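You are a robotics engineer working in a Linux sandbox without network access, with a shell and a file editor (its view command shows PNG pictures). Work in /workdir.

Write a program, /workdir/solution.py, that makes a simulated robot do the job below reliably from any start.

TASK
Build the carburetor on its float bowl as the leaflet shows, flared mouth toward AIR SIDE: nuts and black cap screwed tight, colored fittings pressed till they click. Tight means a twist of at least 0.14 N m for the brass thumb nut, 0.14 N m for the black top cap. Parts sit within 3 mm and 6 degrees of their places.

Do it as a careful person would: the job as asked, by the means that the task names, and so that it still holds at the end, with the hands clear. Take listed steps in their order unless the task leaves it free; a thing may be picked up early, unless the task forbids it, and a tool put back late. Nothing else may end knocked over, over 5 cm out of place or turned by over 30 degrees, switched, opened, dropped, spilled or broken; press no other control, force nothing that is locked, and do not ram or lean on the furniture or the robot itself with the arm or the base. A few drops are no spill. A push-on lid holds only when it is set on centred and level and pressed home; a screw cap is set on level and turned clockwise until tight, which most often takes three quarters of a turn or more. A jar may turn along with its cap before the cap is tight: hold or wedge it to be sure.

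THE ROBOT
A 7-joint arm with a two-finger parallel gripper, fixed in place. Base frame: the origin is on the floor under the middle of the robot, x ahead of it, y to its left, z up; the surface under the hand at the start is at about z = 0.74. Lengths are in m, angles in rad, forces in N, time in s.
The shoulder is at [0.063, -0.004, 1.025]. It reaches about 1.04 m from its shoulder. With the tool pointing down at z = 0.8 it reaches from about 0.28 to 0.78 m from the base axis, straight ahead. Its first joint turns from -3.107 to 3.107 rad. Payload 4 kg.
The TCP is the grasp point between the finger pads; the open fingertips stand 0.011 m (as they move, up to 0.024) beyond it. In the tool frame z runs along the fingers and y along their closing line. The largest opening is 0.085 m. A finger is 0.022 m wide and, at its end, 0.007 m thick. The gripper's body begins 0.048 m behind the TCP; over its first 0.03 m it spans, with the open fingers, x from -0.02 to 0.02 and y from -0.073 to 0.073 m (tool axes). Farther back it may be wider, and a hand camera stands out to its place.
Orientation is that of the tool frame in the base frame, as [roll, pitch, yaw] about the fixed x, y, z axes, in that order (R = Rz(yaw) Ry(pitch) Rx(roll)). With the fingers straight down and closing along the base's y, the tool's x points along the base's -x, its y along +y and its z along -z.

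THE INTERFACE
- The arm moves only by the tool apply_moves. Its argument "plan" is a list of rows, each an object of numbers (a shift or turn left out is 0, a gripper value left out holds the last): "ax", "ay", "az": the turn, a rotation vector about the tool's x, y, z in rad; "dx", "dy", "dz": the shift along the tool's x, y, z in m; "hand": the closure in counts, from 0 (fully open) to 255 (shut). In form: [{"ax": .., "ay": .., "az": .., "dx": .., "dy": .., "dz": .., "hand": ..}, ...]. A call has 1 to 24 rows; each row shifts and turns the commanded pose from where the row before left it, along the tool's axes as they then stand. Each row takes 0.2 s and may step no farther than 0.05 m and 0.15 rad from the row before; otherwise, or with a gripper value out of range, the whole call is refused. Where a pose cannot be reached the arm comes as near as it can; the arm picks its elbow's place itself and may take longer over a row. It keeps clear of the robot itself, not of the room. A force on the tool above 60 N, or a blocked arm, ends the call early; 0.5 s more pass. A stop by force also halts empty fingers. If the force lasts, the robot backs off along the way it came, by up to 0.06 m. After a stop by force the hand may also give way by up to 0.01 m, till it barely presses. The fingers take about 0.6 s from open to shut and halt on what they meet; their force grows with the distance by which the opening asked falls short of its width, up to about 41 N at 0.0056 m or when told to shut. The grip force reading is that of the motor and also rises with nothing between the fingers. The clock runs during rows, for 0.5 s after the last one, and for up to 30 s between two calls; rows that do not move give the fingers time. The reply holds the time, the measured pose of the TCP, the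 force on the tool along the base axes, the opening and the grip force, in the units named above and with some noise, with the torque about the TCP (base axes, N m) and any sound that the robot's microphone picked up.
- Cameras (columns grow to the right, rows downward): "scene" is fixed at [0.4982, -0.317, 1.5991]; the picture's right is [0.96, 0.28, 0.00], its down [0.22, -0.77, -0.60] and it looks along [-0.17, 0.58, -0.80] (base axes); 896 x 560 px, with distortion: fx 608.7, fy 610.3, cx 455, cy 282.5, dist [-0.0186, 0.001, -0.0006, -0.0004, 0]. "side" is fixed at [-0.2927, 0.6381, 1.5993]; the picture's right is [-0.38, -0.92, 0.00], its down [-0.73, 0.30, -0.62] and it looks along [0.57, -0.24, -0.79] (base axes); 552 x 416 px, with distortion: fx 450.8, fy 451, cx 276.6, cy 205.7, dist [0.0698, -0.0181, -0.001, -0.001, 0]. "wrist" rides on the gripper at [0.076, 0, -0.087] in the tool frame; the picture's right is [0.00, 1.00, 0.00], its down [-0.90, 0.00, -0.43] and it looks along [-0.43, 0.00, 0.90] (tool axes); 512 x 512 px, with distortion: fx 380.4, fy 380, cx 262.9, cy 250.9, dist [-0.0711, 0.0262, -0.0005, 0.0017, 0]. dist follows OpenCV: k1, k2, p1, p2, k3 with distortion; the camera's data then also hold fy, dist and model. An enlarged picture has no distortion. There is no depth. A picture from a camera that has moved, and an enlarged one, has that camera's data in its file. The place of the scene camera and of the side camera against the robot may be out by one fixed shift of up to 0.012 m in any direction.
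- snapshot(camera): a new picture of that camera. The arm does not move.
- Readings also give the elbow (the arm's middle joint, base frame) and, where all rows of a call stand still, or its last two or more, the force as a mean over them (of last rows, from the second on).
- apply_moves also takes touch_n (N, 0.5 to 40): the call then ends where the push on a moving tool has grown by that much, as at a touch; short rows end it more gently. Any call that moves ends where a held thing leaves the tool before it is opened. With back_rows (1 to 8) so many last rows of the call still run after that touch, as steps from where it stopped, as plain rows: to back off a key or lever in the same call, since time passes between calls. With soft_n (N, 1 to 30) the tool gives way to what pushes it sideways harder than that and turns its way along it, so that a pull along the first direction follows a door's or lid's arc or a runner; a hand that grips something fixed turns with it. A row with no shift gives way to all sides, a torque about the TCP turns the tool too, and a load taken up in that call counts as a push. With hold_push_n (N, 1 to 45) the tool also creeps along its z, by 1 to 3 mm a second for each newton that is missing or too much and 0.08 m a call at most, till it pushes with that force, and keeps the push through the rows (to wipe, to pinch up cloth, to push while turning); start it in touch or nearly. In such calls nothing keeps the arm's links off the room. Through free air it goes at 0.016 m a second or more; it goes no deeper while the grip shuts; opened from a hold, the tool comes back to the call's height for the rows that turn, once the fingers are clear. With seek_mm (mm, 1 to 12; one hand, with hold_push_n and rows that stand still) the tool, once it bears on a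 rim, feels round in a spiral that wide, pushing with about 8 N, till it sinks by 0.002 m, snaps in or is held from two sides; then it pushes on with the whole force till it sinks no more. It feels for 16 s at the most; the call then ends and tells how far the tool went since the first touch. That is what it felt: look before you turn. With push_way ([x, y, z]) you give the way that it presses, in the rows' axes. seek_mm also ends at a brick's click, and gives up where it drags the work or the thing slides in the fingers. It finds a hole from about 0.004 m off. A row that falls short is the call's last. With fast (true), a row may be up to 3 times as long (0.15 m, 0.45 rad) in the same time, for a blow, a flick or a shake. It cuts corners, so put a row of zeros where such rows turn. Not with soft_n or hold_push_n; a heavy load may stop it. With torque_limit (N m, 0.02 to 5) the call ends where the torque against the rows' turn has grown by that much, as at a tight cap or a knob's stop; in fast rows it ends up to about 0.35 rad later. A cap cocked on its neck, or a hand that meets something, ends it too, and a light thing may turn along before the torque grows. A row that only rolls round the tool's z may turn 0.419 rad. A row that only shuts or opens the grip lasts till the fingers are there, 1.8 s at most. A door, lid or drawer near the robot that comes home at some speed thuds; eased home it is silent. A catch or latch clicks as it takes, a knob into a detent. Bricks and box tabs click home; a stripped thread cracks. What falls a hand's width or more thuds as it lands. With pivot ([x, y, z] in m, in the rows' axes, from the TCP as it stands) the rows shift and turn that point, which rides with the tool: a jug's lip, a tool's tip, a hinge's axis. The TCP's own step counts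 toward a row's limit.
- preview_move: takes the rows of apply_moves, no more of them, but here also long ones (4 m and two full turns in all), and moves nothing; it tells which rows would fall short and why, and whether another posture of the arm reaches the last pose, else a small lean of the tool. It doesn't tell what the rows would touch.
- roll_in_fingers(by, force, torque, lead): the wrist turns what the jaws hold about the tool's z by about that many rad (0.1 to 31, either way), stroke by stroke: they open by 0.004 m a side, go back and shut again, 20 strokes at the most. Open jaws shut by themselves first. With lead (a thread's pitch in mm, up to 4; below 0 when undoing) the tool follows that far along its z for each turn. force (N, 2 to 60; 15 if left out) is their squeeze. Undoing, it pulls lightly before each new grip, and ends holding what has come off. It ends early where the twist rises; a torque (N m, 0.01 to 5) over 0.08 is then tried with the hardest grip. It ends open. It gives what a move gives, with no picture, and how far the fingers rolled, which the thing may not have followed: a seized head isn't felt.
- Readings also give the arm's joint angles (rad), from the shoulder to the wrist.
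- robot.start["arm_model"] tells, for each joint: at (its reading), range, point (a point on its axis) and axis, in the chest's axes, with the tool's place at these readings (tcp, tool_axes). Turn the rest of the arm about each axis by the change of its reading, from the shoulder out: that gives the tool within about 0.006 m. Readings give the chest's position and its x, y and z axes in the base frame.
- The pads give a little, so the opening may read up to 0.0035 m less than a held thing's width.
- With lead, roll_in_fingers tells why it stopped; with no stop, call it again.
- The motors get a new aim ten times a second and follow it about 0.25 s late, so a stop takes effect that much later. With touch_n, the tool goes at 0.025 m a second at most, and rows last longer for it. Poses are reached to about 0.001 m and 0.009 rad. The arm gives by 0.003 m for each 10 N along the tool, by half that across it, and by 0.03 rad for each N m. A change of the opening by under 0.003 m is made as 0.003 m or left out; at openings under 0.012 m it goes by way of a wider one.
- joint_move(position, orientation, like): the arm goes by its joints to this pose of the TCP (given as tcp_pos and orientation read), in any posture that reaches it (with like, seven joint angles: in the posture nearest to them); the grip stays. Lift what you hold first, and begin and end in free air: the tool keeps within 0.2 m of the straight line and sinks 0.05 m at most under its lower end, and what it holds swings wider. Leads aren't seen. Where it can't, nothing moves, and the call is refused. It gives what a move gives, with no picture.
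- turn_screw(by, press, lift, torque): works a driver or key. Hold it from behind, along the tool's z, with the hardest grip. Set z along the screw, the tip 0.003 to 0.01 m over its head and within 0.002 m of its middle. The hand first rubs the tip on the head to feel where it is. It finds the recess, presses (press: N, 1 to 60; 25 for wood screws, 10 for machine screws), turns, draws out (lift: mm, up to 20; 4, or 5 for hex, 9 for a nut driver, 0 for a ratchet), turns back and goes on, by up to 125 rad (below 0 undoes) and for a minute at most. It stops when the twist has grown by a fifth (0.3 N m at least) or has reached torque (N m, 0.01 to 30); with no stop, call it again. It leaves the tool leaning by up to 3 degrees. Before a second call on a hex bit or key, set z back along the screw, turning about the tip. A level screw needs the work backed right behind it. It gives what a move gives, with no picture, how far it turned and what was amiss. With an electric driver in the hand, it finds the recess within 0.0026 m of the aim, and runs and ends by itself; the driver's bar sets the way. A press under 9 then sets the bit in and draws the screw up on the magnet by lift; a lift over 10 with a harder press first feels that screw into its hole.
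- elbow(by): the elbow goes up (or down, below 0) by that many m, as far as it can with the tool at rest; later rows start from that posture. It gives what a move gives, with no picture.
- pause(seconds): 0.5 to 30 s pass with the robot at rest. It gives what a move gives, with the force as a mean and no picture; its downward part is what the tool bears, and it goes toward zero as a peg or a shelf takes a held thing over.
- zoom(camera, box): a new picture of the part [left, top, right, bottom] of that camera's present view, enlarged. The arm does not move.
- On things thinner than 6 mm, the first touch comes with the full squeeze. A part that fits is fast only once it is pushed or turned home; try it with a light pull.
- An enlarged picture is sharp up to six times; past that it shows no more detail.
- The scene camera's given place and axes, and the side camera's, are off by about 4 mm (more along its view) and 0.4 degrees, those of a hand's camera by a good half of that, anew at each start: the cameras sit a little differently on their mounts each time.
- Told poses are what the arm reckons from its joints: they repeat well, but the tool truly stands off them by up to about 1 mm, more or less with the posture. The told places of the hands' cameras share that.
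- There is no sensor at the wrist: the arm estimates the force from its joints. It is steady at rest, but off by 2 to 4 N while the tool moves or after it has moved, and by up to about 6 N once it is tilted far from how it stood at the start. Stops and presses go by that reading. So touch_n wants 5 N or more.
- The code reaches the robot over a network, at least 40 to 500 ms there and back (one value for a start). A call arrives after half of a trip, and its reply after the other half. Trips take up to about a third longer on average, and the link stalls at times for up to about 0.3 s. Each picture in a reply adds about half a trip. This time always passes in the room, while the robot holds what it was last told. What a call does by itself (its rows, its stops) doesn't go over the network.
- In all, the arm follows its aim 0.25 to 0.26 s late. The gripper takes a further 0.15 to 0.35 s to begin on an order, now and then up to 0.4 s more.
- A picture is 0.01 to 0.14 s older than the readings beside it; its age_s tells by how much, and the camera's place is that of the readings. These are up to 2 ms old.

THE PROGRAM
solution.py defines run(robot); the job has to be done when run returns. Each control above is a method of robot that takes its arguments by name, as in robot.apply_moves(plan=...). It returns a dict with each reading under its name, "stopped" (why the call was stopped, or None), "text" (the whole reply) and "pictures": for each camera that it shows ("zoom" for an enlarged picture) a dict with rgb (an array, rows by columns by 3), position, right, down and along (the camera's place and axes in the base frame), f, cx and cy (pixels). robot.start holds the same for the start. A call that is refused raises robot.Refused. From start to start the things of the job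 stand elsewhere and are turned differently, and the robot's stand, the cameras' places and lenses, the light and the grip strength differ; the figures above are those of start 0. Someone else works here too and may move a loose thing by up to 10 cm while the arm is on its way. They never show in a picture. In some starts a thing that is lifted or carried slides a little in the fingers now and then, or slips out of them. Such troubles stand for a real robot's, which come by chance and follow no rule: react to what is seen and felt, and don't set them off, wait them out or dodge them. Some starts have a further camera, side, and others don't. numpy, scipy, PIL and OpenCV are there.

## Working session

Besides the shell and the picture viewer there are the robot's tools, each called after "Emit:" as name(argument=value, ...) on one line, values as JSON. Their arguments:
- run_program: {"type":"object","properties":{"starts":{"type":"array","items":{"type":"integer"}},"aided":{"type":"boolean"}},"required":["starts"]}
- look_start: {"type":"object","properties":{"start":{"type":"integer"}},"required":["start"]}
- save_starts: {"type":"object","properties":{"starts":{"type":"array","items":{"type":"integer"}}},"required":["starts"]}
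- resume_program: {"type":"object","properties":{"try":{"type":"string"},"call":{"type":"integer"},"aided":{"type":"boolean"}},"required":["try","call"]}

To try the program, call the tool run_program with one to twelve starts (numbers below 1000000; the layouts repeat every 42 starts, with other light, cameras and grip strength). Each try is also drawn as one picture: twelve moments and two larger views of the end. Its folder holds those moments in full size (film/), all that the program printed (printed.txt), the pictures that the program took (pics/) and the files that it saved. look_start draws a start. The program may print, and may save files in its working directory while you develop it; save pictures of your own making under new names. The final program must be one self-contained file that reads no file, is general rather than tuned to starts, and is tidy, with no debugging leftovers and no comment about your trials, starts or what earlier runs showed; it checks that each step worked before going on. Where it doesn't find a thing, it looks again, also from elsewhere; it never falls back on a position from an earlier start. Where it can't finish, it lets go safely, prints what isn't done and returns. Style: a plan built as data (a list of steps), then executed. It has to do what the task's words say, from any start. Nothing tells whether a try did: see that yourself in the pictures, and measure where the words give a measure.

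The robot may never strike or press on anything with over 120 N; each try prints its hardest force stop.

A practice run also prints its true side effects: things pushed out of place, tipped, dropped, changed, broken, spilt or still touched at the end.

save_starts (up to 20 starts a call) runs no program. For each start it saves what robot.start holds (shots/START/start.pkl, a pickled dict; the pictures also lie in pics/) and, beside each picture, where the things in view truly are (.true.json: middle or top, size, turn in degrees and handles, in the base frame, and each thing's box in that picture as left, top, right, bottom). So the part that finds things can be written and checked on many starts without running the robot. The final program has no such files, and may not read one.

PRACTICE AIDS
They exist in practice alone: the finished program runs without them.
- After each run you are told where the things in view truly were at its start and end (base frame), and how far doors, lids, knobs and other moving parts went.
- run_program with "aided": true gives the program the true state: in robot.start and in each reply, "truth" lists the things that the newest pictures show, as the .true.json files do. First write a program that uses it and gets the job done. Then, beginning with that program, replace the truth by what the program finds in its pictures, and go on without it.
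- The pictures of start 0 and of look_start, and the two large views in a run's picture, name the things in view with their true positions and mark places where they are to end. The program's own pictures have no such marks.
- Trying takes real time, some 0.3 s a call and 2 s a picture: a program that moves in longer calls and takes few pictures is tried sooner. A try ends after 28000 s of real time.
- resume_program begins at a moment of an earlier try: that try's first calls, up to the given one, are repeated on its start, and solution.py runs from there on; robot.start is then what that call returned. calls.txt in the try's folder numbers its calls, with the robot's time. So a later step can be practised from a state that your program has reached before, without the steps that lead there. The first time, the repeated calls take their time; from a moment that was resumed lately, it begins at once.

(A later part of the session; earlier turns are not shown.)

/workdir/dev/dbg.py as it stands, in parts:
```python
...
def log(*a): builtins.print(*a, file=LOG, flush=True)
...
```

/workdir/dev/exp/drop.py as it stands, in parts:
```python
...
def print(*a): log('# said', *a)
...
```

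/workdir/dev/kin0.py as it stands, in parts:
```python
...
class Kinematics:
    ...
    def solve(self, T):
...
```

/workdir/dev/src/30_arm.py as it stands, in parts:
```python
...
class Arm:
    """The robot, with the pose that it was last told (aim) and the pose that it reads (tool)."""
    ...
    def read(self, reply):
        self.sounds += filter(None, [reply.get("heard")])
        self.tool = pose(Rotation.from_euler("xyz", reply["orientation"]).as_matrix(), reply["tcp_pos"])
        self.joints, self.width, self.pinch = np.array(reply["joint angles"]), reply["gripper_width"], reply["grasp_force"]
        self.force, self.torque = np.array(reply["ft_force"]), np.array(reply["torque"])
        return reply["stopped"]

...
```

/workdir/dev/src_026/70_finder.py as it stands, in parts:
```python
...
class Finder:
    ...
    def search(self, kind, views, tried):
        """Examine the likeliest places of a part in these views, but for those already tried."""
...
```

```bash
cd /workdir && awk '/^== 5 /,/^== 6 /' runs/070_start234/log.txt | grep -E "hand|torque_limit|# twist" | cut -c1-120 | awk 'NR<=60 && NR>25 || NR>112' | head -110; cat dev/tw.py dev/tw2.py | head -70
```

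```text
  525 apply {'n': 1, 'hand': 255} z=105.6 F=[-1.2 -1.2 -1.9] tz=0.100 w=22.1 g=35  
  526 apply {'torque_limit': 0.4, 'n': 6} z=105.5 F=[-2.5 -2.3  0.8] tz=0.080 w=22.1 g=35  
  527 apply {'n': 1, 'hand': 169} z=105.7 F=[-1.1 -0.9 -0.5] tz=-0.030 w=29.3 g=0  
  529 apply {'n': 1, 'hand': 255} z=105.9 F=[-1.  -2.1  0.3] tz=-0.010 w=21.6 g=34  
  530 apply {'torque_limit': 0.4, 'n': 6} z=105.8 F=[-2.  -2.8  3.4] tz=0.090 w=21.6 g=34  
  531 apply {'n': 1, 'hand': 169} z=105.8 F=[ 1.  -2.9 -1. ] tz=0.020 w=28.8 g=0  
  533 apply {'n': 1, 'hand': 255} z=105.9 F=[-0.8 -1.7  1.8] tz=-0.080 w=21.6 g=35  
  534 apply {'torque_limit': 0.4, 'n': 6} z=105.7 F=[-0.4 -1.5  2.1] tz=0.060 w=21.6 g=35  
  535 apply {'n': 1, 'hand': 169} z=105.3 F=[-1.3  0.  -0.8] tz=0.020 w=28.8 g=0  
  537 apply {'n': 1, 'hand': 255} z=105.3 F=[-0.3 -0.8 -1.2] tz=-0.080 w=22.1 g=35  
  538 apply {'torque_limit': 0.4, 'n': 6} z=105.0 F=[-1.3 -2.4  0.8] tz=0.030 w=22.1 g=34  
  539 apply {'n': 1, 'hand': 169} z=105.0 F=[-0.3 -2.1  0.1] tz=0.070 w=28.8 g=0  
  541 apply {'n': 1, 'hand': 255} z=105.1 F=[-1.3 -3.3  0.1] tz=0.000 w=22.1 g=35  
  542 apply {'torque_limit': 0.4, 'n': 6} z=105.0 F=[-3.3 -1.8  3.4] tz=0.010 w=22.1 g=35  
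  543 apply {'n': 1, 'hand': 169} z=105.0 F=[-0.4 -1.1  0.3] tz=-0.040 w=28.8 g=0  
  545 apply {'n': 1, 'hand': 255} z=105.3 F=[-0.9 -2.8  0.1] tz=0.000 w=22.1 g=35  
  546 apply {'torque_limit': 0.4, 'n': 6} z=105.3 F=[-0.5  0.3  1.3] tz=0.000 w=22.1 g=35  
  547 apply {'n': 1, 'hand': 169} z=104.1 F=[0.1 0.5 0. ] tz=0.130 w=28.8 g=0  
  549 apply {'n': 1, 'hand': 255} z=105.1 F=[-1.3 -2.7 -0.3] tz=-0.030 w=21.6 g=35  
  550 apply {'torque_limit': 0.4, 'n': 6} z=104.9 F=[-2.  -2.1  2.1] tz=0.040 w=21.6 g=35  
  551 apply {'n': 1, 'hand': 169} z=104.9 F=[ 0.8 -0.2 -0.3] tz=-0.070 w=28.8 g=0  
  553 apply {'n': 1, 'hand': 255} z=105.0 F=[-2.8 -2.3  1.6] tz=0.000 w=21.6 g=35  
  554 apply {'torque_limit': 0.4, 'n': 6} z=104.8 F=[-0.9 -1.   1.8] tz=0.180 w=21.6 g=35  
  555 apply {'n': 1, 'hand': 169} z=103.9 F=[ 0.1 -0.9 -0.9] tz=0.090 w=28.8 g=0  
  557 apply {'n': 1, 'hand': 255} z=104.4 F=[-2.7 -1.8  0.2] tz=0.020 w=22.1 g=35  
  558 apply {'torque_limit': 0.4, 'n': 6} z=104.2 F=[-3.7 -2.6  1.5] tz=0.180 w=22.1 g=35  
  559 apply {'n': 1, 'hand': 169} z=104.3 F=[-0.1 -0.7 -1.9] tz=0.080 w=28.8 g=0  
  561 apply {'n': 1, 'hand': 255} z=103.8 F=[-0.7 -1.3 -0.2] tz=-0.030 w=22.1 g=35  
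  562 apply {'torque_limit': 0.4, 'n': 6} z=103.6 F=[ 0.  -1.9 -1.2] tz=0.080 w=22.1 g=35  
  563 apply {'n': 1, 'hand': 169} z=103.6 F=[ 0.3 -0.5 -1.1] tz=0.060 w=29.3 g=0  
  565 apply {'n': 1, 'hand': 255} z=103.8 F=[-1.5 -1.2  1. ] tz=0.000 w=21.6 g=35  
  566 apply {'torque_limit': 0.4, 'n': 6} z=103.4 F=[-0.2 -2.3 -2. ] tz=0.180 w=21.6 g=35  
  567 apply {'n': 1, 'hand': 169} z=103.5 F=[ 0.  -1.2 -1.9] tz=0.200 w=28.8 g=0  
  569 apply {'n': 1, 'hand': 255} z=103.9 F=[-2.  -3.9  1.2] tz=-0.020 w=21.6 g=35  
  570 apply {'torque_limit': 0.4, 'n': 6} z=103.6 F=[-2.4 -0.7  2.5] tz=0.080 w=21.6 g=35  
  669 apply {'n': 1, 'hand': 255} z=100.4 F=[-3.4 -1.6 -0.8] tz=0.110 w=22.1 g=35  
  670 apply {'torque_limit': 0.4, 'n': 5} z=99.7 F=[ 2.5  0.9 -0.2] tz=0.160 w=22.1 g=35  
  674 apply {'n': 1, 'hand': 169} z=100.0 F=[-1.9 -0.6  0. ] tz=-0.020 w=28.8 g=0  
# twist 0.10 [ 0. 13. 29. 13.  8. -8.]
  679 apply {'n': 1, 'hand': 255} z=100.8 F=[-2.4 -2.5  0.9] tz=0.120 w=22.1 g=35  
  680 apply {'torque_limit': 0.4, 'n': 5} z=99.5 F=[ 1.1 -0.6  0.1] tz=0.010 w=22.1 g=34  
  684 apply {'n': 1, 'hand': 169} z=100.0 F=[-2.  -1.7  0.5] tz=0.040 w=28.8 g=0  
# twist -0.13 [-17.  -6.  12.  15.   7.   5.]
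  689 apply {'n': 1, 'hand': 255} z=100.3 F=[-1.5 -3.4  1.4] tz=0.110 w=22.1 g=35  
  690 apply {'torque_limit': 0.4, 'n': 5} z=99.5 F=[1.9 0.5 1. ] tz=0.050 w=22.1 g=35  
  694 apply {'n': 1, 'hand': 169} z=99.6 F=[-1.6  0.4  1.2] tz=0.140 w=28.8 g=0  
# twist 0.26 [15. 22. 27. -7.  2. -9.]
  699 apply {'n': 1, 'hand': 255} z=101.1 F=[-2.4 -2.9  0.5] tz=-0.040 w=22.1 g=35  
  700 apply {'torque_limit': 0.4, 'n': 5} z=100.0 F=[-1.6  0.7  0.4] tz=-0.020 w=22.1 g=35 stopped in row 4: the torque 
  704 apply {'n': 1, 'hand': 169} z=100.2 F=[ 0.2 -0.6  0.3] tz=0.060 w=28.8 g=0  
# twist 0.04 [-1.  6.  1. -3.  4. -6.]
  709 apply {'n': 1, 'hand': 255} z=100.8 F=[ 0.  -0.7 -0.8] tz=0.140 w=22.1 g=35  
  710 apply {'torque_limit': 0.4, 'n': 5} z=99.6 F=[-4.4 -1.4  1.2] tz=0.300 w=22.1 g=34  
  714 apply {'n': 1, 'hand': 169} z=100.7 F=[-0.2 -0.8 -0.9] tz=0.020 w=28.8 g=0  
# twist 0.20 [13. 18. 27. -6.  2.  3.]
  719 apply {'n': 1, 'hand': 255} z=100.6 F=[ 2.3 -0.2 -0.2] tz=0.000 w=22.1 g=35  
  720 apply {'torque_limit': 0.4, 'n': 5} z=99.5 F=[-1.8 -1.4  0.5] tz=0.190 w=22.1 g=35  
  724 apply {'n': 1, 'hand': 169} z=99.9 F=[-0.7  0.   0.7] tz=0.040 w=28.8 g=0  
# twist 0.10 [ 1. 20. 16. -2. -1.  9.]
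  729 apply {'n': 1, 'hand': 255} z=100.8 F=[ 2.2 -0.6  1.6] tz=0.100 w=22.1 g=35  
  730 apply {'torque_limit': 0.4, 'n': 5} z=99.8 F=[-1.8 -0.6 -0.3] tz=0.010 w=22.1 g=35  
  734 apply {'n': 1, 'hand': 169} z=99.8 F=[-0.3  1.1 -1. ] tz=0.180 w=28.8 g=0  
# twist 0.07 [11.  4. 31.  6. 10. 10.]
  739 apply {'n': 1, 'hand': 255} z=101.0 F=[ 4.7 -1.7 -1. ] tz=0.040 w=22.1 g=35  
  740 apply {'torque_limit': 0.4, 'n': 5} z=99.8 F=[-2.6  0.5 -0.1] tz=0.180 w=22.1 g=35  
  744 apply {'n': 1, 'hand': 169} z=100.7 F=[ 0.2 -0.7  1.1] tz=0.130 w=28.8 g=0  
# twist 0.14 [10.  9. 17. -1. -8.  2.]
  749 apply {'n': 1, 'hand': 255} z=101.1 F=[ 1.6 -0.1 -2.3] tz=0.200 w=22.1 g=35  
  750 apply {'torque_limit': 0.4, 'n': 5} z=99.2 F=[-2.  -0.7  1. ] tz=0.270 w=22.1 g=35  
  754 apply {'n': 1, 'hand': 169} z=100.6 F=[-1.1 -0.1 -0.4] tz=0.080 w=28.8 g=0  
# twist 0.22 [20. 25. 16. -4.  5. -6.]
  759 apply {'n': 1, 'hand': 255} z=100.8 F=[1.5 1.6 0.7] tz=0.220 w=22.1 g=35  
  760 apply {'torque_limit': 0.4, 'n': 5} z=99.5 F=[-2.4  1.3 -1.2] tz=0.200 w=22.1 g=35  
  764 apply {'n': 1, 'hand': 169} z=100.6 F=[-0.4 -0.6 -0.9] tz=0.160 w=28.8 g=0  
# twist -0.06 [ 5. -6.  6.  5. 13.  4.]
  769 apply {'n': 1, 'hand': 255} z=100.7 F=[ 2.1  0.1 -0.8] tz=0.000 w=22.1 g=35  
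  770 apply {'torque_limit': 0.4, 'n': 5} z=99.7 F=[-0.5  0.8 -1.8] tz=0.270 w=22.1 g=35  
  774 apply {'n': 1, 'hand': 169} z=100.9 F=[-0.2  0.2 -1. ] tz=0.030 w=28.8 g=0  
# twist 0.12 [17. 15. 16.  6.  1.  6.]
  779 apply {'n': 1, 'hand': 255} z=100.9 F=[ 2.2  0.  -0.7] tz=-0.040 w=22.1 g=35  
  780 apply {'torque_limit': 0.4, 'n': 5} z=99.7 F=[-0.4  0.1  0.1] tz=0.060 w=21.6 g=34 stopped in row 4: the torque gr
  784 apply {'n': 1, 'hand': 169} z=99.6 F=[-1.1 -1.4 -1.4] tz=0.180 w=28.8 g=0  
# twist 0.17 [29.  9. 27. 12.  5. -2.]
  789 apply {'n': 1, 'hand': 255} z=100.8 F=[-2.1 -2.5  1.5] tz=0.090 w=22.1 g=34  
  790 apply {'torque_limit': 0.4, 'n': 5} z=99.5 F=[ 2.  -1.   0.4] tz=0.240 w=22.1 g=34  
  794 apply {'n': 1, 'hand': 169} z=100.2 F=[0.  0.4 0.8] tz=0.070 w=28.8 g=0  
# twist 0.03 [11. 15.  8.  2.  9. 13.]
  799 apply {'n': 1, 'hand': 255} z=100.4 F=[-0.7 -2.6  0.4] tz=0.190 w=22.1 g=35  
  800 apply {'torque_limit': 0.4, 'n': 5} z=99.5 F=[ 2.1 -0.6 -0.2] tz=0.290 w=22.1 g=35  
  804 apply {'n': 1, 'hand': 169} z=101.1 F=[-0.8  0.5 -1.4] tz=0.010 w=28.8 g=0  
# twist 0.07 [ 5. 16. 14.  6.  3.  6.]
  809 apply {'n': 1, 'hand': 255} z=100.8 F=[-0.4 -1.4 -0.1] tz=-0.060 w=22.1 g=35  
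  810 apply {'torque_limit': 0.4, 'n': 5} z=99.6 F=[-0.4  1.8 -0.8] tz=0.030 w=22.1 g=34 stopped in row 4: the torque gr
  814 apply {'n': 1, 'hand': 169} z=99.5 F=[ 0.6 -1.6 -1.8] tz=-0.010 w=28.8 g=0  
# twist 0.10 [  7.  19.   6. -10.   9.   2.]
  819 apply {'n': 1, 'hand': 255} z=100.9 F=[-0.1 -1.7 -0.2] tz=0.080 w=22.1 g=35  
  820 apply {'torque_limit': 0.4, 'n': 5} z=99.3 F=[ 1.  -1.2 -0.9] tz=0.060 w=22.1 g=35  
  824 apply {'n': 1, 'hand': 169} z=99.7 F=[ 0.2  0.  -0.4] tz=0.000 w=28.8 g=0  
# twist 0.10 [17. 12.  9. -5. 10.  2.]
  829 apply {'n': 1, 'hand': 255} z=100.8 F=[-0.2 -0.1 -2.1] tz=-0.030 w=22.1 g=35  
  830 apply {'torque_limit': 0.4, 'n': 5} z=99.9 F=[ 0.9 -1.3  0.6] tz=0.100 w=22.1 g=34  
  834 apply {'n': 1, 'hand': 169} z=99.9 F=[-0.5 -1.   0.2] tz=0.110 w=28.8 g=0  
# twist 0.04 [10.  8. 13. 18.  7. -5.]
  839 apply {'n': 1, 'hand': 255} z=100.8 F=[-0.1 -0.3  1.2] tz=0.120 w=22.1 g=34  
  840 apply {'torque_limit': 0.4, 'n': 5} z=99.1 F=[ 1.4  1.7 -1.6] tz=0.340 w=22.1 g=35  
  844 apply {'n': 1, 'hand': 169} z=100.2 F=[-2.5 -0.1 -1.5] tz=-0.020 w=28.8 g=0  
# twist 0.04 [-7.  9. 18. -2. 10.  0.]
  849 apply {'n': 1, 'hand': 255} z=100.6 F=[-1.2 -1.1 -0.1] tz=-0.120 w=22.1 g=35  
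  850 apply {'torque_limit': 0.4, 'n': 5} z=99.6 F=[-0.3  0.4  1.3] tz=0.040 w=21.6 g=35 stopped in row 4: the torque gr
  854 apply {'n': 1, 'hand': 169} z=99.7 F=[0.4 2.  0.9] tz=0.010 w=28.8 g=0  
import re,glob,sys,numpy as np
for d in sorted(glob.glob('/workdir/runs/%s*'%sys.argv[1]),key=lambda d:int(d.split('start')[1])):
    L=open(d+'/log.txt').read().split('\n'); step=None; out={}; prev=None; st=False; fine=False
    for l in L:
        if l.startswith('=='): step=int(l.split()[1])
        m=re.search(r'tz=(\S+) w=(\S+) g=(\d+)',l)
        if not m or step not in (4,5,12): continue
        tz=float(m[1])
        if 'torque_limit' in l: prev=tz; st='torque grew' in l; fine=False
        elif "'hand'" in l:
            if prev is not None: out.setdefault(step,[]).append(('f' if fine else '!' if st else '')+'%d'%round(100*(prev-tz)))
            prev=None
        elif prev is not None: prev=tz; fine=True
    for k,v in out.items(): print(d.split('start')[1],k,' '.join(v[:48]))
import glob,re,os,numpy as np
rows=[]
for d in sorted(glob.glob('/workdir/runs/03[0-6]_*')):
    if '033' in d or '034' in d: continue
    L=open(d+'/log.txt').read().split('\n'); step=4 if d.split('/')[-1][:3] in('035','036') else None; acc={}
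    for i,l in enumerate(L):
        if l.startswith('=='): step=int(l.split()[1])
        if l.startswith('# twist') and step in(4,5,12):
            c=[x for x in L[i-7:i]]
            try:
                tz=[float(re.search(r'tz=(\S+)',x).group(1)) for x in c]; g=float(re.search(r' g=(\d+)',c[2]).group(1))
            except Exception: continue
            acc.setdefault('cap' if step==12 else 'nut',[]).append((g,tz[2]-tz[3],np.mean(tz[:3])-np.mean(tz[4:]),tz[2]-tz[4]))
    if 'nut' in acc:
        a=np.array(acc['nut']); rows+=list(a)
a=np.array(rows)
for lo,hi in((20,26),(26,30),(30,34),(34,38),(38,42),(42,50)):
    b=a[(a[:,0]>=lo)&(a[:,0]<hi)]
    print(lo,hi,len(b),'g %.0f'%b[:,0].mean(),' '.join('med %.3f sd %.3f |'%(np.median(b[:,k]),b[:,k].std()) for k in(1,2,3)))
```

```bash
cd /workdir && for s in 237 241 243 239; do echo == $s; ls runs/070_start$s/pics 2>/dev/null | wc -l; awk '/^== 9 /,/^== 13 /' runs/070_start$s/log.txt | grep -E "^==|# (truth|said|over|check|trouble)" | cut -c1-120; done; cat dev/tower.py
```

```text
== 237
0
== 9 slide in the tower call 870 cpu 125 wall 2541
# over 25.92
# check 0.90 [ 0.   0.3 -1.6  0.1 -0.2 -0. ]
== 10 needle in the slide call 896 cpu 131 wall 2611
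# over 11.67
# check 0.85 [ 0.1  0.  -0.6  0.2 -0.1  0. ]
== 11 spring in the slide call 922 cpu 133 wall 2660
# over 0.62
# over 3.51
# check 1.00 [ 0.1  0.2 -0.1 -0.3  0.8  0. ]
== 12 black cap on the tower call 974 cpu 151 wall 2771
# over 4.69
# check 0.96 [ 0.3  0.8 -0.3 -0.8  0.4  0. ]
== 13 red boot on the cap call 1066 cpu 154 wall 3136
== 241
0
== 9 slide in the tower call 950 cpu 118 wall 2704
# over 15.19
# check 0.88 [-0.1 -0.   0.2  0.2  0.  -0. ]
== 10 needle in the slide call 977 cpu 124 wall 2790
# over 12.66
# check 0.77 [-0.1 -0.5  1.   1.9  0.4 -0. ]
== 11 spring in the slide call 1003 cpu 126 wall 2851
# over 3.49
# check 0.99 [ 0.2  0.2  0.4 -1.3  0.8  0. ]
== 12 black cap on the tower call 1029 cpu 129 wall 2904
# over 4.72
# check 0.97 [-0.5 -0.6 -0.1  0.2  0.   0. ]
== 13 red boot on the cap call 1121 cpu 132 wall 3360
== 243
0
== 9 slide in the tower call 821 cpu 150 wall 2383
# over 26.05
# check 0.89 [ 0.4 -0.4 -0.5  0.3  0.1  0. ]
== 10 needle in the slide call 847 cpu 156 wall 2445
# over 14.25
# check 0.89 [ 0.8 -0.2  0.6 -0.1  0.7  0. ]
== 11 spring in the slide call 873 cpu 158 wall 2506
# over 4.03
# check 0.99 [ 0.2 -0.4 -0.3  1.   0.7  0. ]
== 12 black cap on the tower call 899 cpu 162 wall 2549
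# over 4.68
# check 0.99 [-0.2  0.2 -0.5  0.3 -0.6 -0. ]
== 13 red boot on the cap call 991 cpu 166 wall 2899
== 239
0
== 9 slide in the tower call 907 cpu 123 wall 2816
# over 16.63
# check 0.90 [ 0.  -0.  -0.8 -0.1 -0.2  0. ]
== 10 needle in the slide call 934 cpu 128 wall 2906
# over 50.36
# over 50.31
# over 50.44
# over 50.50
# over 50.91
# over 50.53
# over 13.54
# check 0.78 [ 0.2 -0.8  7.   0.7  0.1 -0. ]
# trouble the jet needle went beside its hole
# over -1.85
# over 2.60
# over 0.16
# over 12.36
# check 0.81 [-0.3 -0.3 -0.5  0.3 -1.8 -0. ]
== 11 spring in the slide call 1059 cpu 135 wall 3233
# over 3.17
# check 1.00 [ 0.1 -0.   0.3  0.8  1.4 -0. ]
== 12 black cap on the tower call 1085 cpu 139 wall 3286
# trouble the black top cap slipped out of the fingers
# over 4.19
# check 0.98 [ 0.2 -0.1  0.1  0.1  1.1 -0. ]
== 13 red boot on the cap call 1197 cpu 145 wall 3818
"tower.py RUNDIR x y : the wrist pictures that look at the tower from close by, late in the run"
import sys, glob, json, numpy as np, cv2
run, x, y = sys.argv[1], float(sys.argv[2]), float(sys.argv[3])
P = np.array([x, y, 0.875]); out = []
for f in sorted(glob.glob(run + '/pics/*zoom*.png'), key=lambda f: int(f.split('/')[-1].split('_')[0])):
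    j = json.load(open(f[:-4] + '.json')); d = P - j['position']
    u, v, w = d @ j['right'], d @ j['down'], d @ j['along']
    im = cv2.imread(f); px, py = j['f'] * u / w + j['cx'], j['f'] * v / w + j['cy']
    if 0 < w < .3 and .2 * im.shape[1] < px < .8 * im.shape[1] and .1 * im.shape[0] < py < .9 * im.shape[0]:
        r = int(j['f'] * .035 / w); c = cv2.getRectSubPix(im, (2 * r, 2 * r), (px, py)); c = cv2.resize(c, (200, 200), interpolation=cv2.INTER_AREA)
        cv2.putText(c, f.split('/')[-1][:4], (3, 14), 0, .5, (0, 255, 255), 1); out.append(c)
out = out[-int(sys.argv[5]):][:int(sys.argv[6])]
cv2.imwrite(sys.argv[4], np.hstack(out))
```

```bash
cd /workdir && python3 - <<'E'
import pickle,zlib,glob,numpy as np,re
exec(open('/workdir/dev/stub.py').read())
out=[]
for f in sorted(glob.glob('runs/070*/line*.state')):
    st=pickle.loads(zlib.decompress(open(f,'rb').read()))
    a=st['arm']; q=a['joints']
    arm=Arm.__new__(Arm); vars(arm).update(a)
    qp=arm.solve(a['tool'])[0][0]
    out.append((arm.links[0]*(np.cos(qp[1])-np.cos(q[1])),f,q,qp))
out.sort(key=lambda e:-e[0])
print(len(out))
for e in out[:4]: print('%.3f'%e[0],e[1],e[2],e[3])
E
grep -h -A4 "REFUSED" runs/070_start243/log.txt | cut -c1-140 | sed -n '1,45p'; sed -n 1,32p dev/src/10_geometry.py
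```

```text
236
0.002 runs/070_start243/line747.state [ 0.1   1.11 -0.07  1.13 -0.69  1.33  2.28] [ 0.13  1.11  0.    1.13 -0.75  1.35  2.31]
0.001 runs/070_start240/line741.state [ 0.81  1.12 -0.05  0.47  0.05  1.55  0.2 ] [0.83 1.12 0.   0.48 0.   1.55 0.21]
0.001 runs/070_start243/line1015.state [ 0.37  0.9  -0.06  1.42 -0.99  1.36  2.33] [ 0.4   0.9   0.    1.42 -1.03  1.39  2.35]
0.001 runs/070_start232/line1089.state [ 0.15  0.99 -0.07  1.2  -0.98  1.41  2.17] [ 0.19  0.99  0.    1.2  -1.02  1.44  2.19]
  - joint_move REFUSED it found no way there; nothing moved [ 1.7  0.3  0.   1.4  0.1  0.7 -0.2] [ 1.2  0.2 -0.1  1.5  0.2  0.7 -0.2]
  14 joint {} z=410.3 F=[ 0.3 -2.1 -3.5] tz=0.020 w=85.2 g=0  
  - joint_move REFUSED it found no way there; nothing moved [ 1.7  0.3  0.   1.4  0.1  0.7 -0.2] [ 1.5  0.3 -0.   1.5  0.2  0.7 -0.2]
  15 apply {'n': 8} z=411.2 F=[-1.  -1.  -2.4] tz=-0.140 w=85.2 g=0  
  - joint_move REFUSED it found no way there; nothing moved [ 1.9  0.2  0.   1.4  0.1  1.  -0.2] [ 1.6  0.3 -0.1  1.4  0.2  0.7 -0.3]
  - joint_move REFUSED it found no way there; nothing moved [ 1.8  0.3  0.   1.4  0.1  0.9 -0.2] [ 1.6  0.3 -0.1  1.4  0.2  0.7 -0.3]
  17 apply {'n': 10} z=397.4 F=[-1.3 -1.2 -2.5] tz=-0.080 w=85.2 g=0  
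  - joint_move REFUSED it found no way there; nothing moved [ 1.9  0.2  0.   1.4  0.1  1.  -0.2] [ 1.6  0.3 -0.3  1.4  0.3  0.9 -0.3]
  18 apply {'n': 16} z=389.5 F=[ 0.5 -0.6 -1.4] tz=0.130 w=85.2 g=0  
  20 joint {} z=389.3 F=[ 0.5 -0.5 -1.7] tz=0.010 w=85.2 g=0  
  24 joint {} z=190.5 F=[ 0.6 -0.9  0. ] tz=0.160 w=85.2 g=0  
  26 joint {} z=181.5 F=[-0.4  0.7 -1.3] tz=-0.050 w=85.2 g=0  
--
  - joint_move REFUSED it found no way there; nothing moved [ 1.8  1.3  0.   1.   0.9  1.5 -2.4] [ 1.6  0.8 -0.   1.7  0.9  0.6  1.3]
  214 joint {} z=45.1 F=[ 0.3  0.1 -2.5] tz=0.130 w=22.0 g=38  
  215 joint {} z=37.0 F=[ 0.3  1.3 -3.3] tz=-0.190 w=22.0 g=38  
# hold 1.00 [ 1.2  0.2 -0.4  0.  -0.   0. ]
  217 apply {'n': 3} z=25.7 F=[ 0.6  0.5 -2. ] tz=0.000 w=22.0 g=38  
--
  - joint_move REFUSED it found no way there; nothing moved [ 1.8  1.3  0.   1.   0.9  1.5 -2.4] [1.6 0.8 0.  1.7 0.9 0.6 1.3]
  460 joint {} z=42.9 F=[ 0.9  1.  -2.6] tz=0.040 w=22.0 g=34  
  461 joint {} z=35.1 F=[-0.6  0.9 -2. ] tz=-0.090 w=22.0 g=35  
# hold 1.00 [-0.4 -0.   0.2  0.   0.3  0. ]
  463 apply {'n': 3} z=24.5 F=[ 1.2  1.  -3. ] tz=-0.150 w=22.0 g=35  
--
  - joint_move REFUSED it found no way there; nothing moved [1.9 0.5 0.  2.1 1.3 0.9 0.7] [1.8 0.9 0.  1.8 1.5 0.8 0.6]
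  740 joint {} z=132.0 F=[-0.9  0.6 -2.3] tz=-0.020 w=15.2 g=29  
  - joint_move REFUSED it found no way there; nothing moved [1.9 0.5 0.  2.1 1.3 0.9 0.7] [ 1.8  0.7 -0.1  2.   1.4  0.8  0.7]
  741 apply {'n': 11} z=185.0 F=[-0.3  0.  -3.2] tz=-0.340 w=15.2 g=30  
  742 joint {} z=190.4 F=[-2.2 -1.8 -0.3] tz=-0.430 w=15.2 g=29  
  743 joint {} z=75.3 F=[-2.3 -1.9 -0.6] tz=-0.500 w=15.2 g=29  
# hold 0.94 [ 1.2 -0.2 -0.3 -0.1 -1.  -0.1]
"""Builds the carburetor on its float bowl, step by step as the leaflet shows.

The parts are found by colour and outline in the hand camera's pictures and
measured by fitting their edges. Each is gripped, stood upright if need be,
measured again in the fingers, and then set in, pressed or screwed home.
Shapes are given in mm; everything else is in m, rad and N.
"""
from contextlib import contextmanager, suppress
from copy import copy
from dataclasses import dataclass, replace
from functools import cache, cached_property, partial
from itertools import chain, islice, product

import cv2
import numpy as np
from scipy import ndimage
from scipy.spatial import ConvexHull, cKDTree
from scipy.spatial.transform import Rotation

MM, DEG = 1e-3, np.pi / 180
X, Y, Z = np.eye(3)


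class Trouble(Exception):
    """Something did not go as it should."""


# ---------------------------------------------------------------- geometry

def norm(v):
    return np.linalg.norm(v, axis=-1)
```

```bash
cd /workdir && python3 - <<'E'
import glob,re,numpy as np
for d in sorted(glob.glob('runs/070*')):
    step=None; acc={}; g={}
    for l in open(d+'/log.txt'):
        if l.startswith('=='): step=int(l.split()[1])
        if l.startswith('# twist'): acc.setdefault(step,[]).append(float(l.split()[2]))
        if 'torque_limit' in l: g[step]=re.search(r' g=(\d+)',l)[1]
    print(d[-3:],' | '.join('%d g%s n%d all %.2f last6 %.2f'%(k,g[k],len(v),np.mean(v),np.mean(v[-6:])) for k,v in acc.items()))
E
cat dev/br.sh; ls dev/exp
```

```text
232 4 g38 n6 all 0.24 last6 0.24 | 5 g39 n6 all 0.19 last6 0.19 | 12 g19 n6 all 0.30 last6 0.30
233 4 g37 n6 all 0.24 last6 0.24 | 5 g37 n6 all 0.23 last6 0.23 | 12 g17 n6 all 0.28 last6 0.28
234 4 g35 n10 all 0.15 last6 0.17 | 5 g35 n30 all 0.08 last6 0.01 | 12 g18 n6 all 0.24 last6 0.24
235 4 g45 n7 all 0.14 last6 0.15 | 5 g44 n6 all 0.17 last6 0.17 | 12 g17 n6 all 0.20 last6 0.20
236 4 g51 n6 all 0.19 last6 0.19 | 5 g50 n18 all 0.14 last6 0.15 | 12 g18 n6 all 0.27 last6 0.27
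237 4 g32 n12 all 0.15 last6 0.15 | 5 g31 n7 all 0.18 last6 0.18 | 12 g16 n6 all 0.31 last6 0.31
238 4 g38 n6 all 0.19 last6 0.19 | 5 g38 n6 all 0.23 last6 0.23 | 12 g18 n6 all 0.23 last6 0.23
239 4 g38 n9 all 0.14 last6 0.14 | 5 g39 n16 all 0.12 last6 0.14 | 12 g18 n6 all 0.27 last6 0.27
240 4 g36 n6 all 0.26 last6 0.26 | 5 g36 n6 all 0.25 last6 0.25 | 12 g18 n6 all 0.22 last6 0.22
241 4 g39 n9 all 0.16 last6 0.14 | 5 g39 n13 all 0.11 last6 0.15 | 12 g19 n6 all 0.26 last6 0.26
242 4 g40 n6 all 0.14 last6 0.14 | 5 g41 n6 all 0.20 last6 0.20 | 12 g17 n6 all 0.21 last6 0.21
243 4 g39 n6 all 0.24 last6 0.24 | 5 g38 n6 all 0.15 last6 0.15 | 12 g17 n6 all 0.29 last6 0.29
#!/bin/bash
# brief log
awk '/^# (grasp|over|check|trouble|truth|twist|variant)|^==|^Traceback|Error|^cpu/{print}' $1/log.txt | cut -c1-${2:-110} | awk '/^# (over|twist)/{printf "%s ", $3; next} {print}'
data1.py
drop.py
grip1.py
model1.py
model2.py
mv1.py
nut1.py
nut10.py
nut11.py
nut12.py
nut13.py
nut2.py
nut3.py
nut4.py
nut5.py
nut6.py
nut7.py
nut8.py
nut9.py
rel1.py
sq1.py
step1.py
step2.py
```

```bash
cd /workdir && for n in 10 11 12 13; do echo "#### nut$n"; cat dev/exp/nut$n.py | cut -c1-200; done; grep -l "def experiment" runs/0[3-6]*/solution.py | head -40 | tr '\n' ' '
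```

```text
#### nut10
def nutz(b, part, seat):
    aim = b.arm.aim; v = b.camera.look(put(seat, ball(.02 * Z, .03))); b.arm.aim = aim
    t = [t for t in TAP.truth if t['name'].split()[-1] == part.kind.name.split()[-1] and norm(np.array(t['centre'][:2]) - seat[:2, 3]) < .01]
    return [x['yaw'] for x in t]

def experiment(self):
    arm, part, seat, start, arc = self.arm, self.held, self.seat_, self.start_, self.arc_
    mid = start @ turned(Z, 45 * DEG); R = mid[:3, :3]
    mid = raised(mid, 15 * MM + fingertip(WIDEST) - (mid - seat)[2, 3])
    arm.slide(start @ turned(Z, 45 * DEG)); arm.slide(raised(mid, 30 * MM)); arm.jaws(WIDEST)
    at = lambda x, push: mid @ shift(np.array([x, -31.5 - push, 0]) * MM)
    sp = Space(self.scene, part); log('# gaps', [round(sp.gap(at(x, 0), hand_shape(WIDEST), .02) / MM) for x in (-14, -7, 0, 7, 14)], nutz(self, part, seat))
    arm.slide(raised(at(7, -4), 30 * MM)); arm.slide(at(7, -4), 5 * MM)
    for want in (8, 12, 16, 20, 25, 30, 36, 42):
        arm.slide(at(7, -4)); arm.follow([arm.aim] * 3); f0 = arm.force; push = 0; F = lambda: (arm.force - f0) @ R
        while push < 30 and F()[1] < want - 2:
            push += 1.5; arm.follow([at(7, push)] * 3)
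        f = [F()]
        for x in (3, -1, -5, -8, -11):
            arm.follow([at(x + 2, push)] + [at(x, push)] * 3); f.append(F())
        arm.slide(at(-11, -4), 3 * MM); arm.follow([arm.aim] * 3); f.append(F())
        log('# side', want, push, 'fx', np.array(f)[:, 0], 'fy', np.array(f)[:, 1], nutz(self, part, seat))
#### nut11
_lt = Builder.let_twist
def let_twist(self):
    r = _lt(self); part = self.held; aim = self.arm.aim; seat = self.seat_
    self.camera.look(put(seat, ball(.02 * Z, .03))); self.arm.aim = aim
    t = [t for t in TAP.truth if t['name'].split()[-1] == part.kind.name.split()[-1] and norm(np.array(t['centre'][:2]) - seat[:2, 3]) < .01]
    log('# nut', [(x['foot_top_z'][0], x['yaw']) for x in t], '%.2f' % r)
    return r
Builder.let_twist = let_twist
#### nut12
def nutz(b, part, seat):
    aim = b.arm.aim; v = b.camera.look(put(seat, ball(.02 * Z, .03))); b.arm.aim = aim
    t = [t for t in TAP.truth if t['name'].split()[-1] == part.kind.name.split()[-1] and norm(np.array(t['centre'][:2]) - seat[:2, 3]) < .01]
    return [x['yaw'] for x in t]
def bear_round(self, seat, start, arc):
    arm, opening = self.arm, 15 * MM
    top = raised(start, self.held.kind.shape.top + fingertip(opening) - (start - seat)[2, 3])
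    log('# arc', arc / DEG, nutz(self, self.held, seat))
    for n, want in enumerate([12] * 4 + [22] * 12 + [30] * 12):
        arm.slide(raised(arm.aim, (top - arm.aim)[2, 3] + 6 * MM), 10 * MM)
        arm.aim = arm.tool
        arm.jaws(opening)
        arm.roll_back(raised(top, 4 * MM))
        idle = arm.force[2]
        for depth in range(4, 24, 2):
            if arm.force[2] - idle < want:
                arm.follow([raised(top, -depth * MM)] * 2)
        on, off = [], []
        for angle in (15 + 5 * (n % 4), 4, 4, 4, 4):
            arm.follow([arm.aim @ turned(Z, angle * DEG * k / 4) for k in (1, 2, 3, 4)]); on.append(arm.torque[2])
        F, w = arm.force - (0, 0, idle), arm.width
        arm.slide(raised(arm.aim, (top - arm.aim)[2, 3] + 6 * MM), 10 * MM)
        for angle in (3, 3, 3, 3):
            arm.follow([arm.aim @ turned(Z, angle * DEG)]); off.append(arm.torque[2])
        log('# bear', want, '%.2f' % (np.mean(on) - np.mean(off)), np.array(on) * 100, np.array(off) * 100, F, '%.1f' % (w / MM), nutz(self, self.held, seat))
    arm.slide(raised(arm.aim, (top - arm.aim)[2, 3] + 6 * MM), 10 * MM)
Builder.bear_round = bear_round
#### nut13
def nutz(b, part, seat):
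    aim = b.arm.aim; v = b.camera.look(put(seat, ball(.02 * Z, .03))); b.arm.aim = aim
    t = [t for t in TAP.truth if t['name'].split()[-1] == part.kind.name.split()[-1] and norm(np.array(t['centre'][:2]) - seat[:2, 3]) < .01]
    return [x['yaw'] for x in t]
COUNT = [0]
def screw(self, seat, pitch):
    arm, part, hold = self.arm, self.held, self.hold
    grip = part.kind.grips[0]
    deep = pose(pointing(0), ((grip.zone[1] - grip.bite - 1) * MM + fingertip(self.grip)) * Z)
    start, full_arc = self.arc_here(seat @ deep)
    arc = full_arc - between(start[:3, 0], arm.aim[:3, 0])
    first = height = self.over(seat)
    extra = 0
    while extra < 7:
        starting, height = height > first - MM, max(height - pitch * arc / (2 * np.pi), 0)
        low = raised(seat, height - (1.5 if starting else 0.4) * MM)
        turns = np.linspace(0, arc, 2 + int(arc / (0.14 if starting else 0.3)))
        arm.follow([low @ turned(Z, -turn) @ hold for turn in turns]); g = arm.pinch
        arm.jaws(self.grip + 7 * MM)
        if height == 0: extra += 1; log('# low', g, nutz(self, part, seat))
        hold, arc = inv(seat) @ start, full_arc
        if extra < 7:
            arm.roll_back(raised(seat, height) @ hold); arm.jaws(self.grip - 1.0 * MM)
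    def pinch(d, n=3):
        for _ in range(n):
            arm.jaws(self.grip + 7 * MM); arm.roll_back(raised(start, (arm.aim - start)[2, 3])); arm.slide(start); arm.jaws(self.grip - d * MM)
            arm.follow([raised(start, -.4 * MM) @ turned(Z, t) for t in np.linspace(0, arc - 19 * DEG, 6)]); g = arm.pinch
            tw = self.let_twist(); log('# pinch', d, g, '%.2f' % tw, nutz(self, part, seat))
    def bear(want, n=2, turn=1):
        opening = 15 * MM
        top = raised(start, self.held.kind.shape.top + fingertip(opening) - (start - seat)[2, 3])
        for _ in range(n):
            arm.slide(raised(arm.aim, (top - arm.aim)[2, 3] + 6 * MM), 10 * MM); arm.aim = arm.tool; arm.jaws(opening); arm.roll_back(raised(top, 4 * MM)); idle = arm.force[2]
            for depth in range(2, 24, 2):
                if arm.force[2] - idle < want: arm.follow([raised(top, -depth * MM)] * 2)
            F0 = arm.force[2] - idle
            arm.follow([arm.aim @ turned(Z, t * turn) for t in np.linspace(0, arc, 2 + int(arc / 0.25))]); F, w = arm.force - (0, 0, idle), arm.width
            arm.slide(raised(arm.aim, (top - arm.aim)[2, 3] + 6 * MM), 10 * MM)
            log('# bear', want, turn, '%.0f' % F0, F, '%.1f' % (w / MM), nutz(self, part, seat))
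    if COUNT[0] == 0:
        for d in (2, 3, 4, 5, 22): pinch(d)
        bear(22, 1, 0)
        for want in (8, 15, 22, 30): bear(want)
    else:
        bear(22, 1, 0)
        for want in (8, 15, 22): bear(want)
        for d in (1, 2, 3, 4, 5, 22): pinch(d, 2)
    COUNT[0] += 1; arm.jaws(self.grip + 7 * MM)
    return True
Builder.screw = screw
runs/033_start42/solution.py runs/034_start42/solution.py runs/035_start42/solution.py runs/036_start46/solution.py runs/037_start46/solution.py runs/038_start46/solution.py runs/039_start46/solution.py runs/064_start215/solution.py 
```

```bash
cd /workdir && grep -l "# pinch\|# bear [0-9]" runs/*/log.txt | tr '\n' ' '; echo; for f in $(grep -l "# pinch" runs/*/log.txt); do echo "## $f"; grep -E "^# (low|pinch|bear )" $f | cut -c1-70 | awk '{printf "%s; ", $0} END{print ""}' | sed 's/# //g' | cut -c1-2600; done; for f in $(grep -l "# bear [0-9]" runs/*/log.txt | grep -v -F -f <(grep -l "# pinch" runs/*/log.txt)); do echo "## $f"; grep "^# bear [0-9]" $f | awk '{printf "%s:%s:%s ", $3,$4,$NF} END{print ""}' | cut -c1-1100; done
```

```text
runs/054_start46/log.txt runs/055_start129/log.txt runs/055_start131/log.txt 
## runs/055_start129/log.txt
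low 15.1 [-91.0]; low 17.3 [-91.0]; low 15.2 [-91.0]; low 16.0 [-92.0]; low 15.5 [-92.0]; low 16.7 [-92.0]; low 16.2 [-92.0]; pinch 2 18.5 0.05 [-92.0]; pinch 2 18.2 -0.07 [-92.0]; pinch 2 18.6 -0.08 [-92.0]; pinch 3 18.3 -0.03 [-92.0]; pinch 3 18.6 0.07 [-92.0]; pinch 3 18.5 -0.09 [-92.0]; pinch 4 23.7 0.17 [-92.0]; pinch 4 23.1 0.02 [-92.0]; pinch 4 24.2 -0.02 [-92.0]; pinch 5 29.1 0.24 [-94.0]; pinch 5 28.5 0.10 [-94.0]; pinch 5 28.5 0.12 [-95.0]; pinch 22 47.8 0.16 [-101.0]; pinch 22 47.3 0.23 [-101.0]; pinch 22 47.3 0.36 [-101.0]; bear 22 0 23 [-3.  -2.4 23.1] 15.6 [-101.0]; bear 8 1 10 [ 0.9 -5.5 11.2] 14.9 [-102.0]; bear 8 1 10 [ 2.  -4.4 12.4] 14.9 [-102.0]; bear 15 1 15 [-0.6 -8.5 17.1] 14.9 [-103.0]; bear 15 1 17 [ 0.4 -7.5 14.1] 15.1 [-103.0]; bear 22 1 23 [-1.5 -8.2 19.1] 16.1 [-104.0]; bear 22 1 22 [ 2.5 -9.5 19.7] 15.1 [-105.0]; bear 30 1 31 [ -4.9 -15.4  29.8] 16.8 [-108.0]; bear 30 1 31 [ -5.6 -13.1  31.4] 17.5 [-109.0]; low 2.0 [145.0]; low 4.5 [71.0]; low 4.2 [-3.0]; low 0.8 [-46.0]; low 3.6 [-117.0]; low 2.1 [-152.0]; low 3.3 [133.0]; bear 22 0 24 [-5.9 -5.2 23.7] 15.1 [133.0]; bear 8 1 9 [0.  1.8 8.2] 14.9 [107.0]; bear 8 1 11 [ 0.2  1.3 10.1] 14.9 [104.0]; bear 15 1 16 [-0.8 -6.2 16.3] 14.9 [102.0]; bear 15 1 16 [ 0.8 -5.2 15. ] 14.9 [102.0]; bear 22 1 22 [-1.6 -7.8 23.3] 15.6 [100.0]; bear 22 1 24 [-0.9 -8.3 22. ] 15.6 [99.0]; pinch 1 5.2 0.01 [99.0]; pinch 1 4.9 0.05 [99.0]; pinch 2 18.8 0.25 [99.0]; pinch 2 18.4 0.14 [99.0]; pinch 3 19.2 0.02 [99.0]; pinch 3 19.1 0.16 [99.0]; pinch 4 26.2 0.17 [99.0]; pinch 4 22.3 0.10 [99.0]; pinch 5 29.2 0.14 [99.0]; pinch 5 29.2 0.23 [99.0]; pinch 22 48.1 0.29 [98.0]; pinch 22 47.6 0.26 [98.0]; 
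## runs/055_start131/log.txt
low 4.0 [-115.0]; low 4.2 [175.0]; low 1.1 [135.0]; low 4.1 [65.0]; low 4.1 [-5.0]; low 2.2 [-44.0]; low 4.7 [-114.0]; pinch 2 17.7 0.09 [-122.0]; pinch 2 18.4 0.01 [-122.0]; pinch 2 18.8 -0.07 [-122.0]; pinch 3 19.1 0.02 [-122.0]; pinch 3 18.9 0.01 [-122.0]; pinch 3 19.8 0.09 [-122.0]; pinch 4 18.9 0.07 [-122.0]; pinch 4 19.3 0.15 [-122.0]; pinch 4 19.9 -0.00 [-122.0]; pinch 5 20.2 0.01 [-123.0]; pinch 5 20.3 0.09 [-123.0]; pinch 5 19.7 0.12 [-123.0]; pinch 22 48.8 0.20 [-132.0]; pinch 22 48.4 0.22 [-132.0]; pinch 22 48.8 0.15 [-133.0]; bear 22 0 25 [-4.9  0.  24.8] 14.9 [-133.0]; bear 8 1 12 [-3.6 -3.4 12.6] 14.4 [-134.0]; bear 8 1 11 [-4.1 -2.2 10.6] 14.9 [-134.0]; bear 15 1 19 [-5.7 -5.4 19.5] 14.9 [-135.0]; bear 15 1 17 [-7.3 -5.5 19.9] 14.9 [-135.0]; bear 22 1 25 [-8.1 -6.7 25.5] 15.1 [-136.0]; bear 22 1 22 [-7.2 -5.9 22.2] 14.9 [-136.0]; bear 30 1 32 [ -9.6 -10.7  29.4] 14.9 [-137.0]; bear 30 1 30 [-10.   -8.5  31.3] 14.9 [-138.0]; low 4.2 [171.0]; low 2.1 [131.0]; low 3.9 [61.0]; low 4.2 [-9.0]; low 1.3 [-47.0]; low 4.3 [-112.0]; low 4.4 [-120.0]; bear 22 0 24 [-8.   1.4 24.4] 15.1 [-119.0]; bear 8 1 9 [-4.5 -2.  10.3] 14.9 [-129.0]; bear 8 1 9 [-3.7 -3.1 10.8] 14.9 [-130.0]; bear 15 1 17 [-9.  -3.9 19.1] 15.1 [-133.0]; bear 15 1 18 [-6.8 -4.5 15. ] 15.1 [-133.0]; bear 22 1 22 [-8.1 -4.2 20.4] 15.6 [-133.0]; bear 22 1 24 [-9.4 -4.  23. ] 15.6 [-135.0]; pinch 1 5.4 -0.02 [-135.0]; pinch 1 5.7 -0.05 [-135.0]; pinch 2 19.4 -0.03 [-135.0]; pinch 2 18.8 0.19 [-135.0]; pinch 3 19.2 0.12 [-135.0]; pinch 3 19.3 0.07 [-135.0]; pinch 4 20.0 0.05 [-135.0]; pinch 4 20.0 -0.01 [-135.0]; pinch 5 20.9 0.14 [-135.0]; pinch 5 21.0 0.18 [-135.0]; pinch 22 48.6 0.16 [-135.0]; pinch 22 48.7 0.26 [-135.0]; 
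## runs/054_start46/log.txt
12:0.17:[-77.0] 12:0.10:[-77.0] 12:0.28:[-77.0] 12:0.20:[-77.0] 22:0.05:[-77.0] 22:0.05:[-77.0] 22:0.07:[-77.0] 22:0.11:[-77.0] 22:0.13:[-77.0] 22:0.10:[-77.0] 22:0.05:[-77.0] 22:0.18:[-77.0] 22:0.03:[-77.0] 22:0.16:[-77.0] 22:0.30:[-77.0] 22:0.10:[-77.0] 30:0.46:[-77.0] 30:0.03:[-77.0] 30:0.12:[-77.0] 30:0.27:[-77.0] 30:-0.04:[-77.0] 30:0.03:[-77.0] 30:-0.00:[-77.0] 30:0.29:[-77.0] 30:0.28:[-77.0] 30:0.04:[-77.0] 30:0.22:[-77.0] 30:0.08:[-77.0] 
```

```bash
cd /workdir && grep -h -o "'heard': [^}]*" runs/0[5-7]*/log.txt | sort | uniq -c | sort -rn | head; grep -l -i crack runs/*/log.txt runs/*/printed.txt | head; awk '/^== 5 /,/^== 6 /' runs/070_start234/log.txt | grep torque_limit | grep -o "tz=[-0-9.]*" | cut -c4- | tr '\n' ' '; echo; awk '/^== 5 /,/^== 6 /' runs/070_start234/log.txt | grep "'hand': 169" | grep -o "tz=[-0-9.]*" | cut -c4- | tr '\n' ' '; echo; python3 - <<'E'
import glob,re,numpy as np
n=0;bad=0;F=[]
for f in glob.glob('/workdir/runs/0[5-7][0-9]_*/log.txt'):
    t=open(f).read()
    n+=t.count('# bear_round'); bad+=t.count('# bear_round False')
    F+=[float(x.split()[2]) for x in re.findall(r'# borne \[([^\]]*)\]',t)]
print(n,bad,np.percentile(F,[0,5,50,95,100]))
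E
```

```text
    160 'heard': 'snap'
    108 'heard': 'thud'
      4 'heard': 'thud, thud, thud, thud'
      4 'heard': 'thud, thud'
      4 'heard': 'snap', 'stops so far': 1
      1 'heard': 'thud, thud, thud'
0.010 0.050 -0.100 0.030 0.060 -0.100 -0.080 0.080 0.090 0.060 0.030 0.010 0.000 0.040 0.180 0.180 0.080 0.180 0.080 0.080 0.110 0.060 0.000 0.200 0.000 0.180 0.270 0.040 0.060 0.150 0.190 0.080 0.200 0.240 0.160 0.010 0.050 -0.020 0.300 0.190 0.010 0.180 0.270 0.200 0.270 0.060 0.240 0.290 0.030 0.060 0.100 0.340 0.040 -0.060 0.230 -0.040 0.250 0.200 
0.090 0.060 -0.070 0.040 0.010 -0.050 0.070 -0.030 0.020 0.020 0.070 -0.040 0.130 -0.070 0.090 0.080 0.060 0.200 0.130 0.060 0.100 0.070 0.090 0.220 0.090 0.040 0.060 -0.020 -0.010 0.010 0.150 0.030 0.050 0.150 -0.020 0.040 0.140 0.060 0.020 0.040 0.180 0.130 0.080 0.160 0.030 0.180 0.070 0.010 -0.010 0.000 0.110 -0.020 0.010 0.040 -0.070 0.000 0.050 0.080 
56 0 [-1.4    3.755 23.2   26.5   27.8  ]
```

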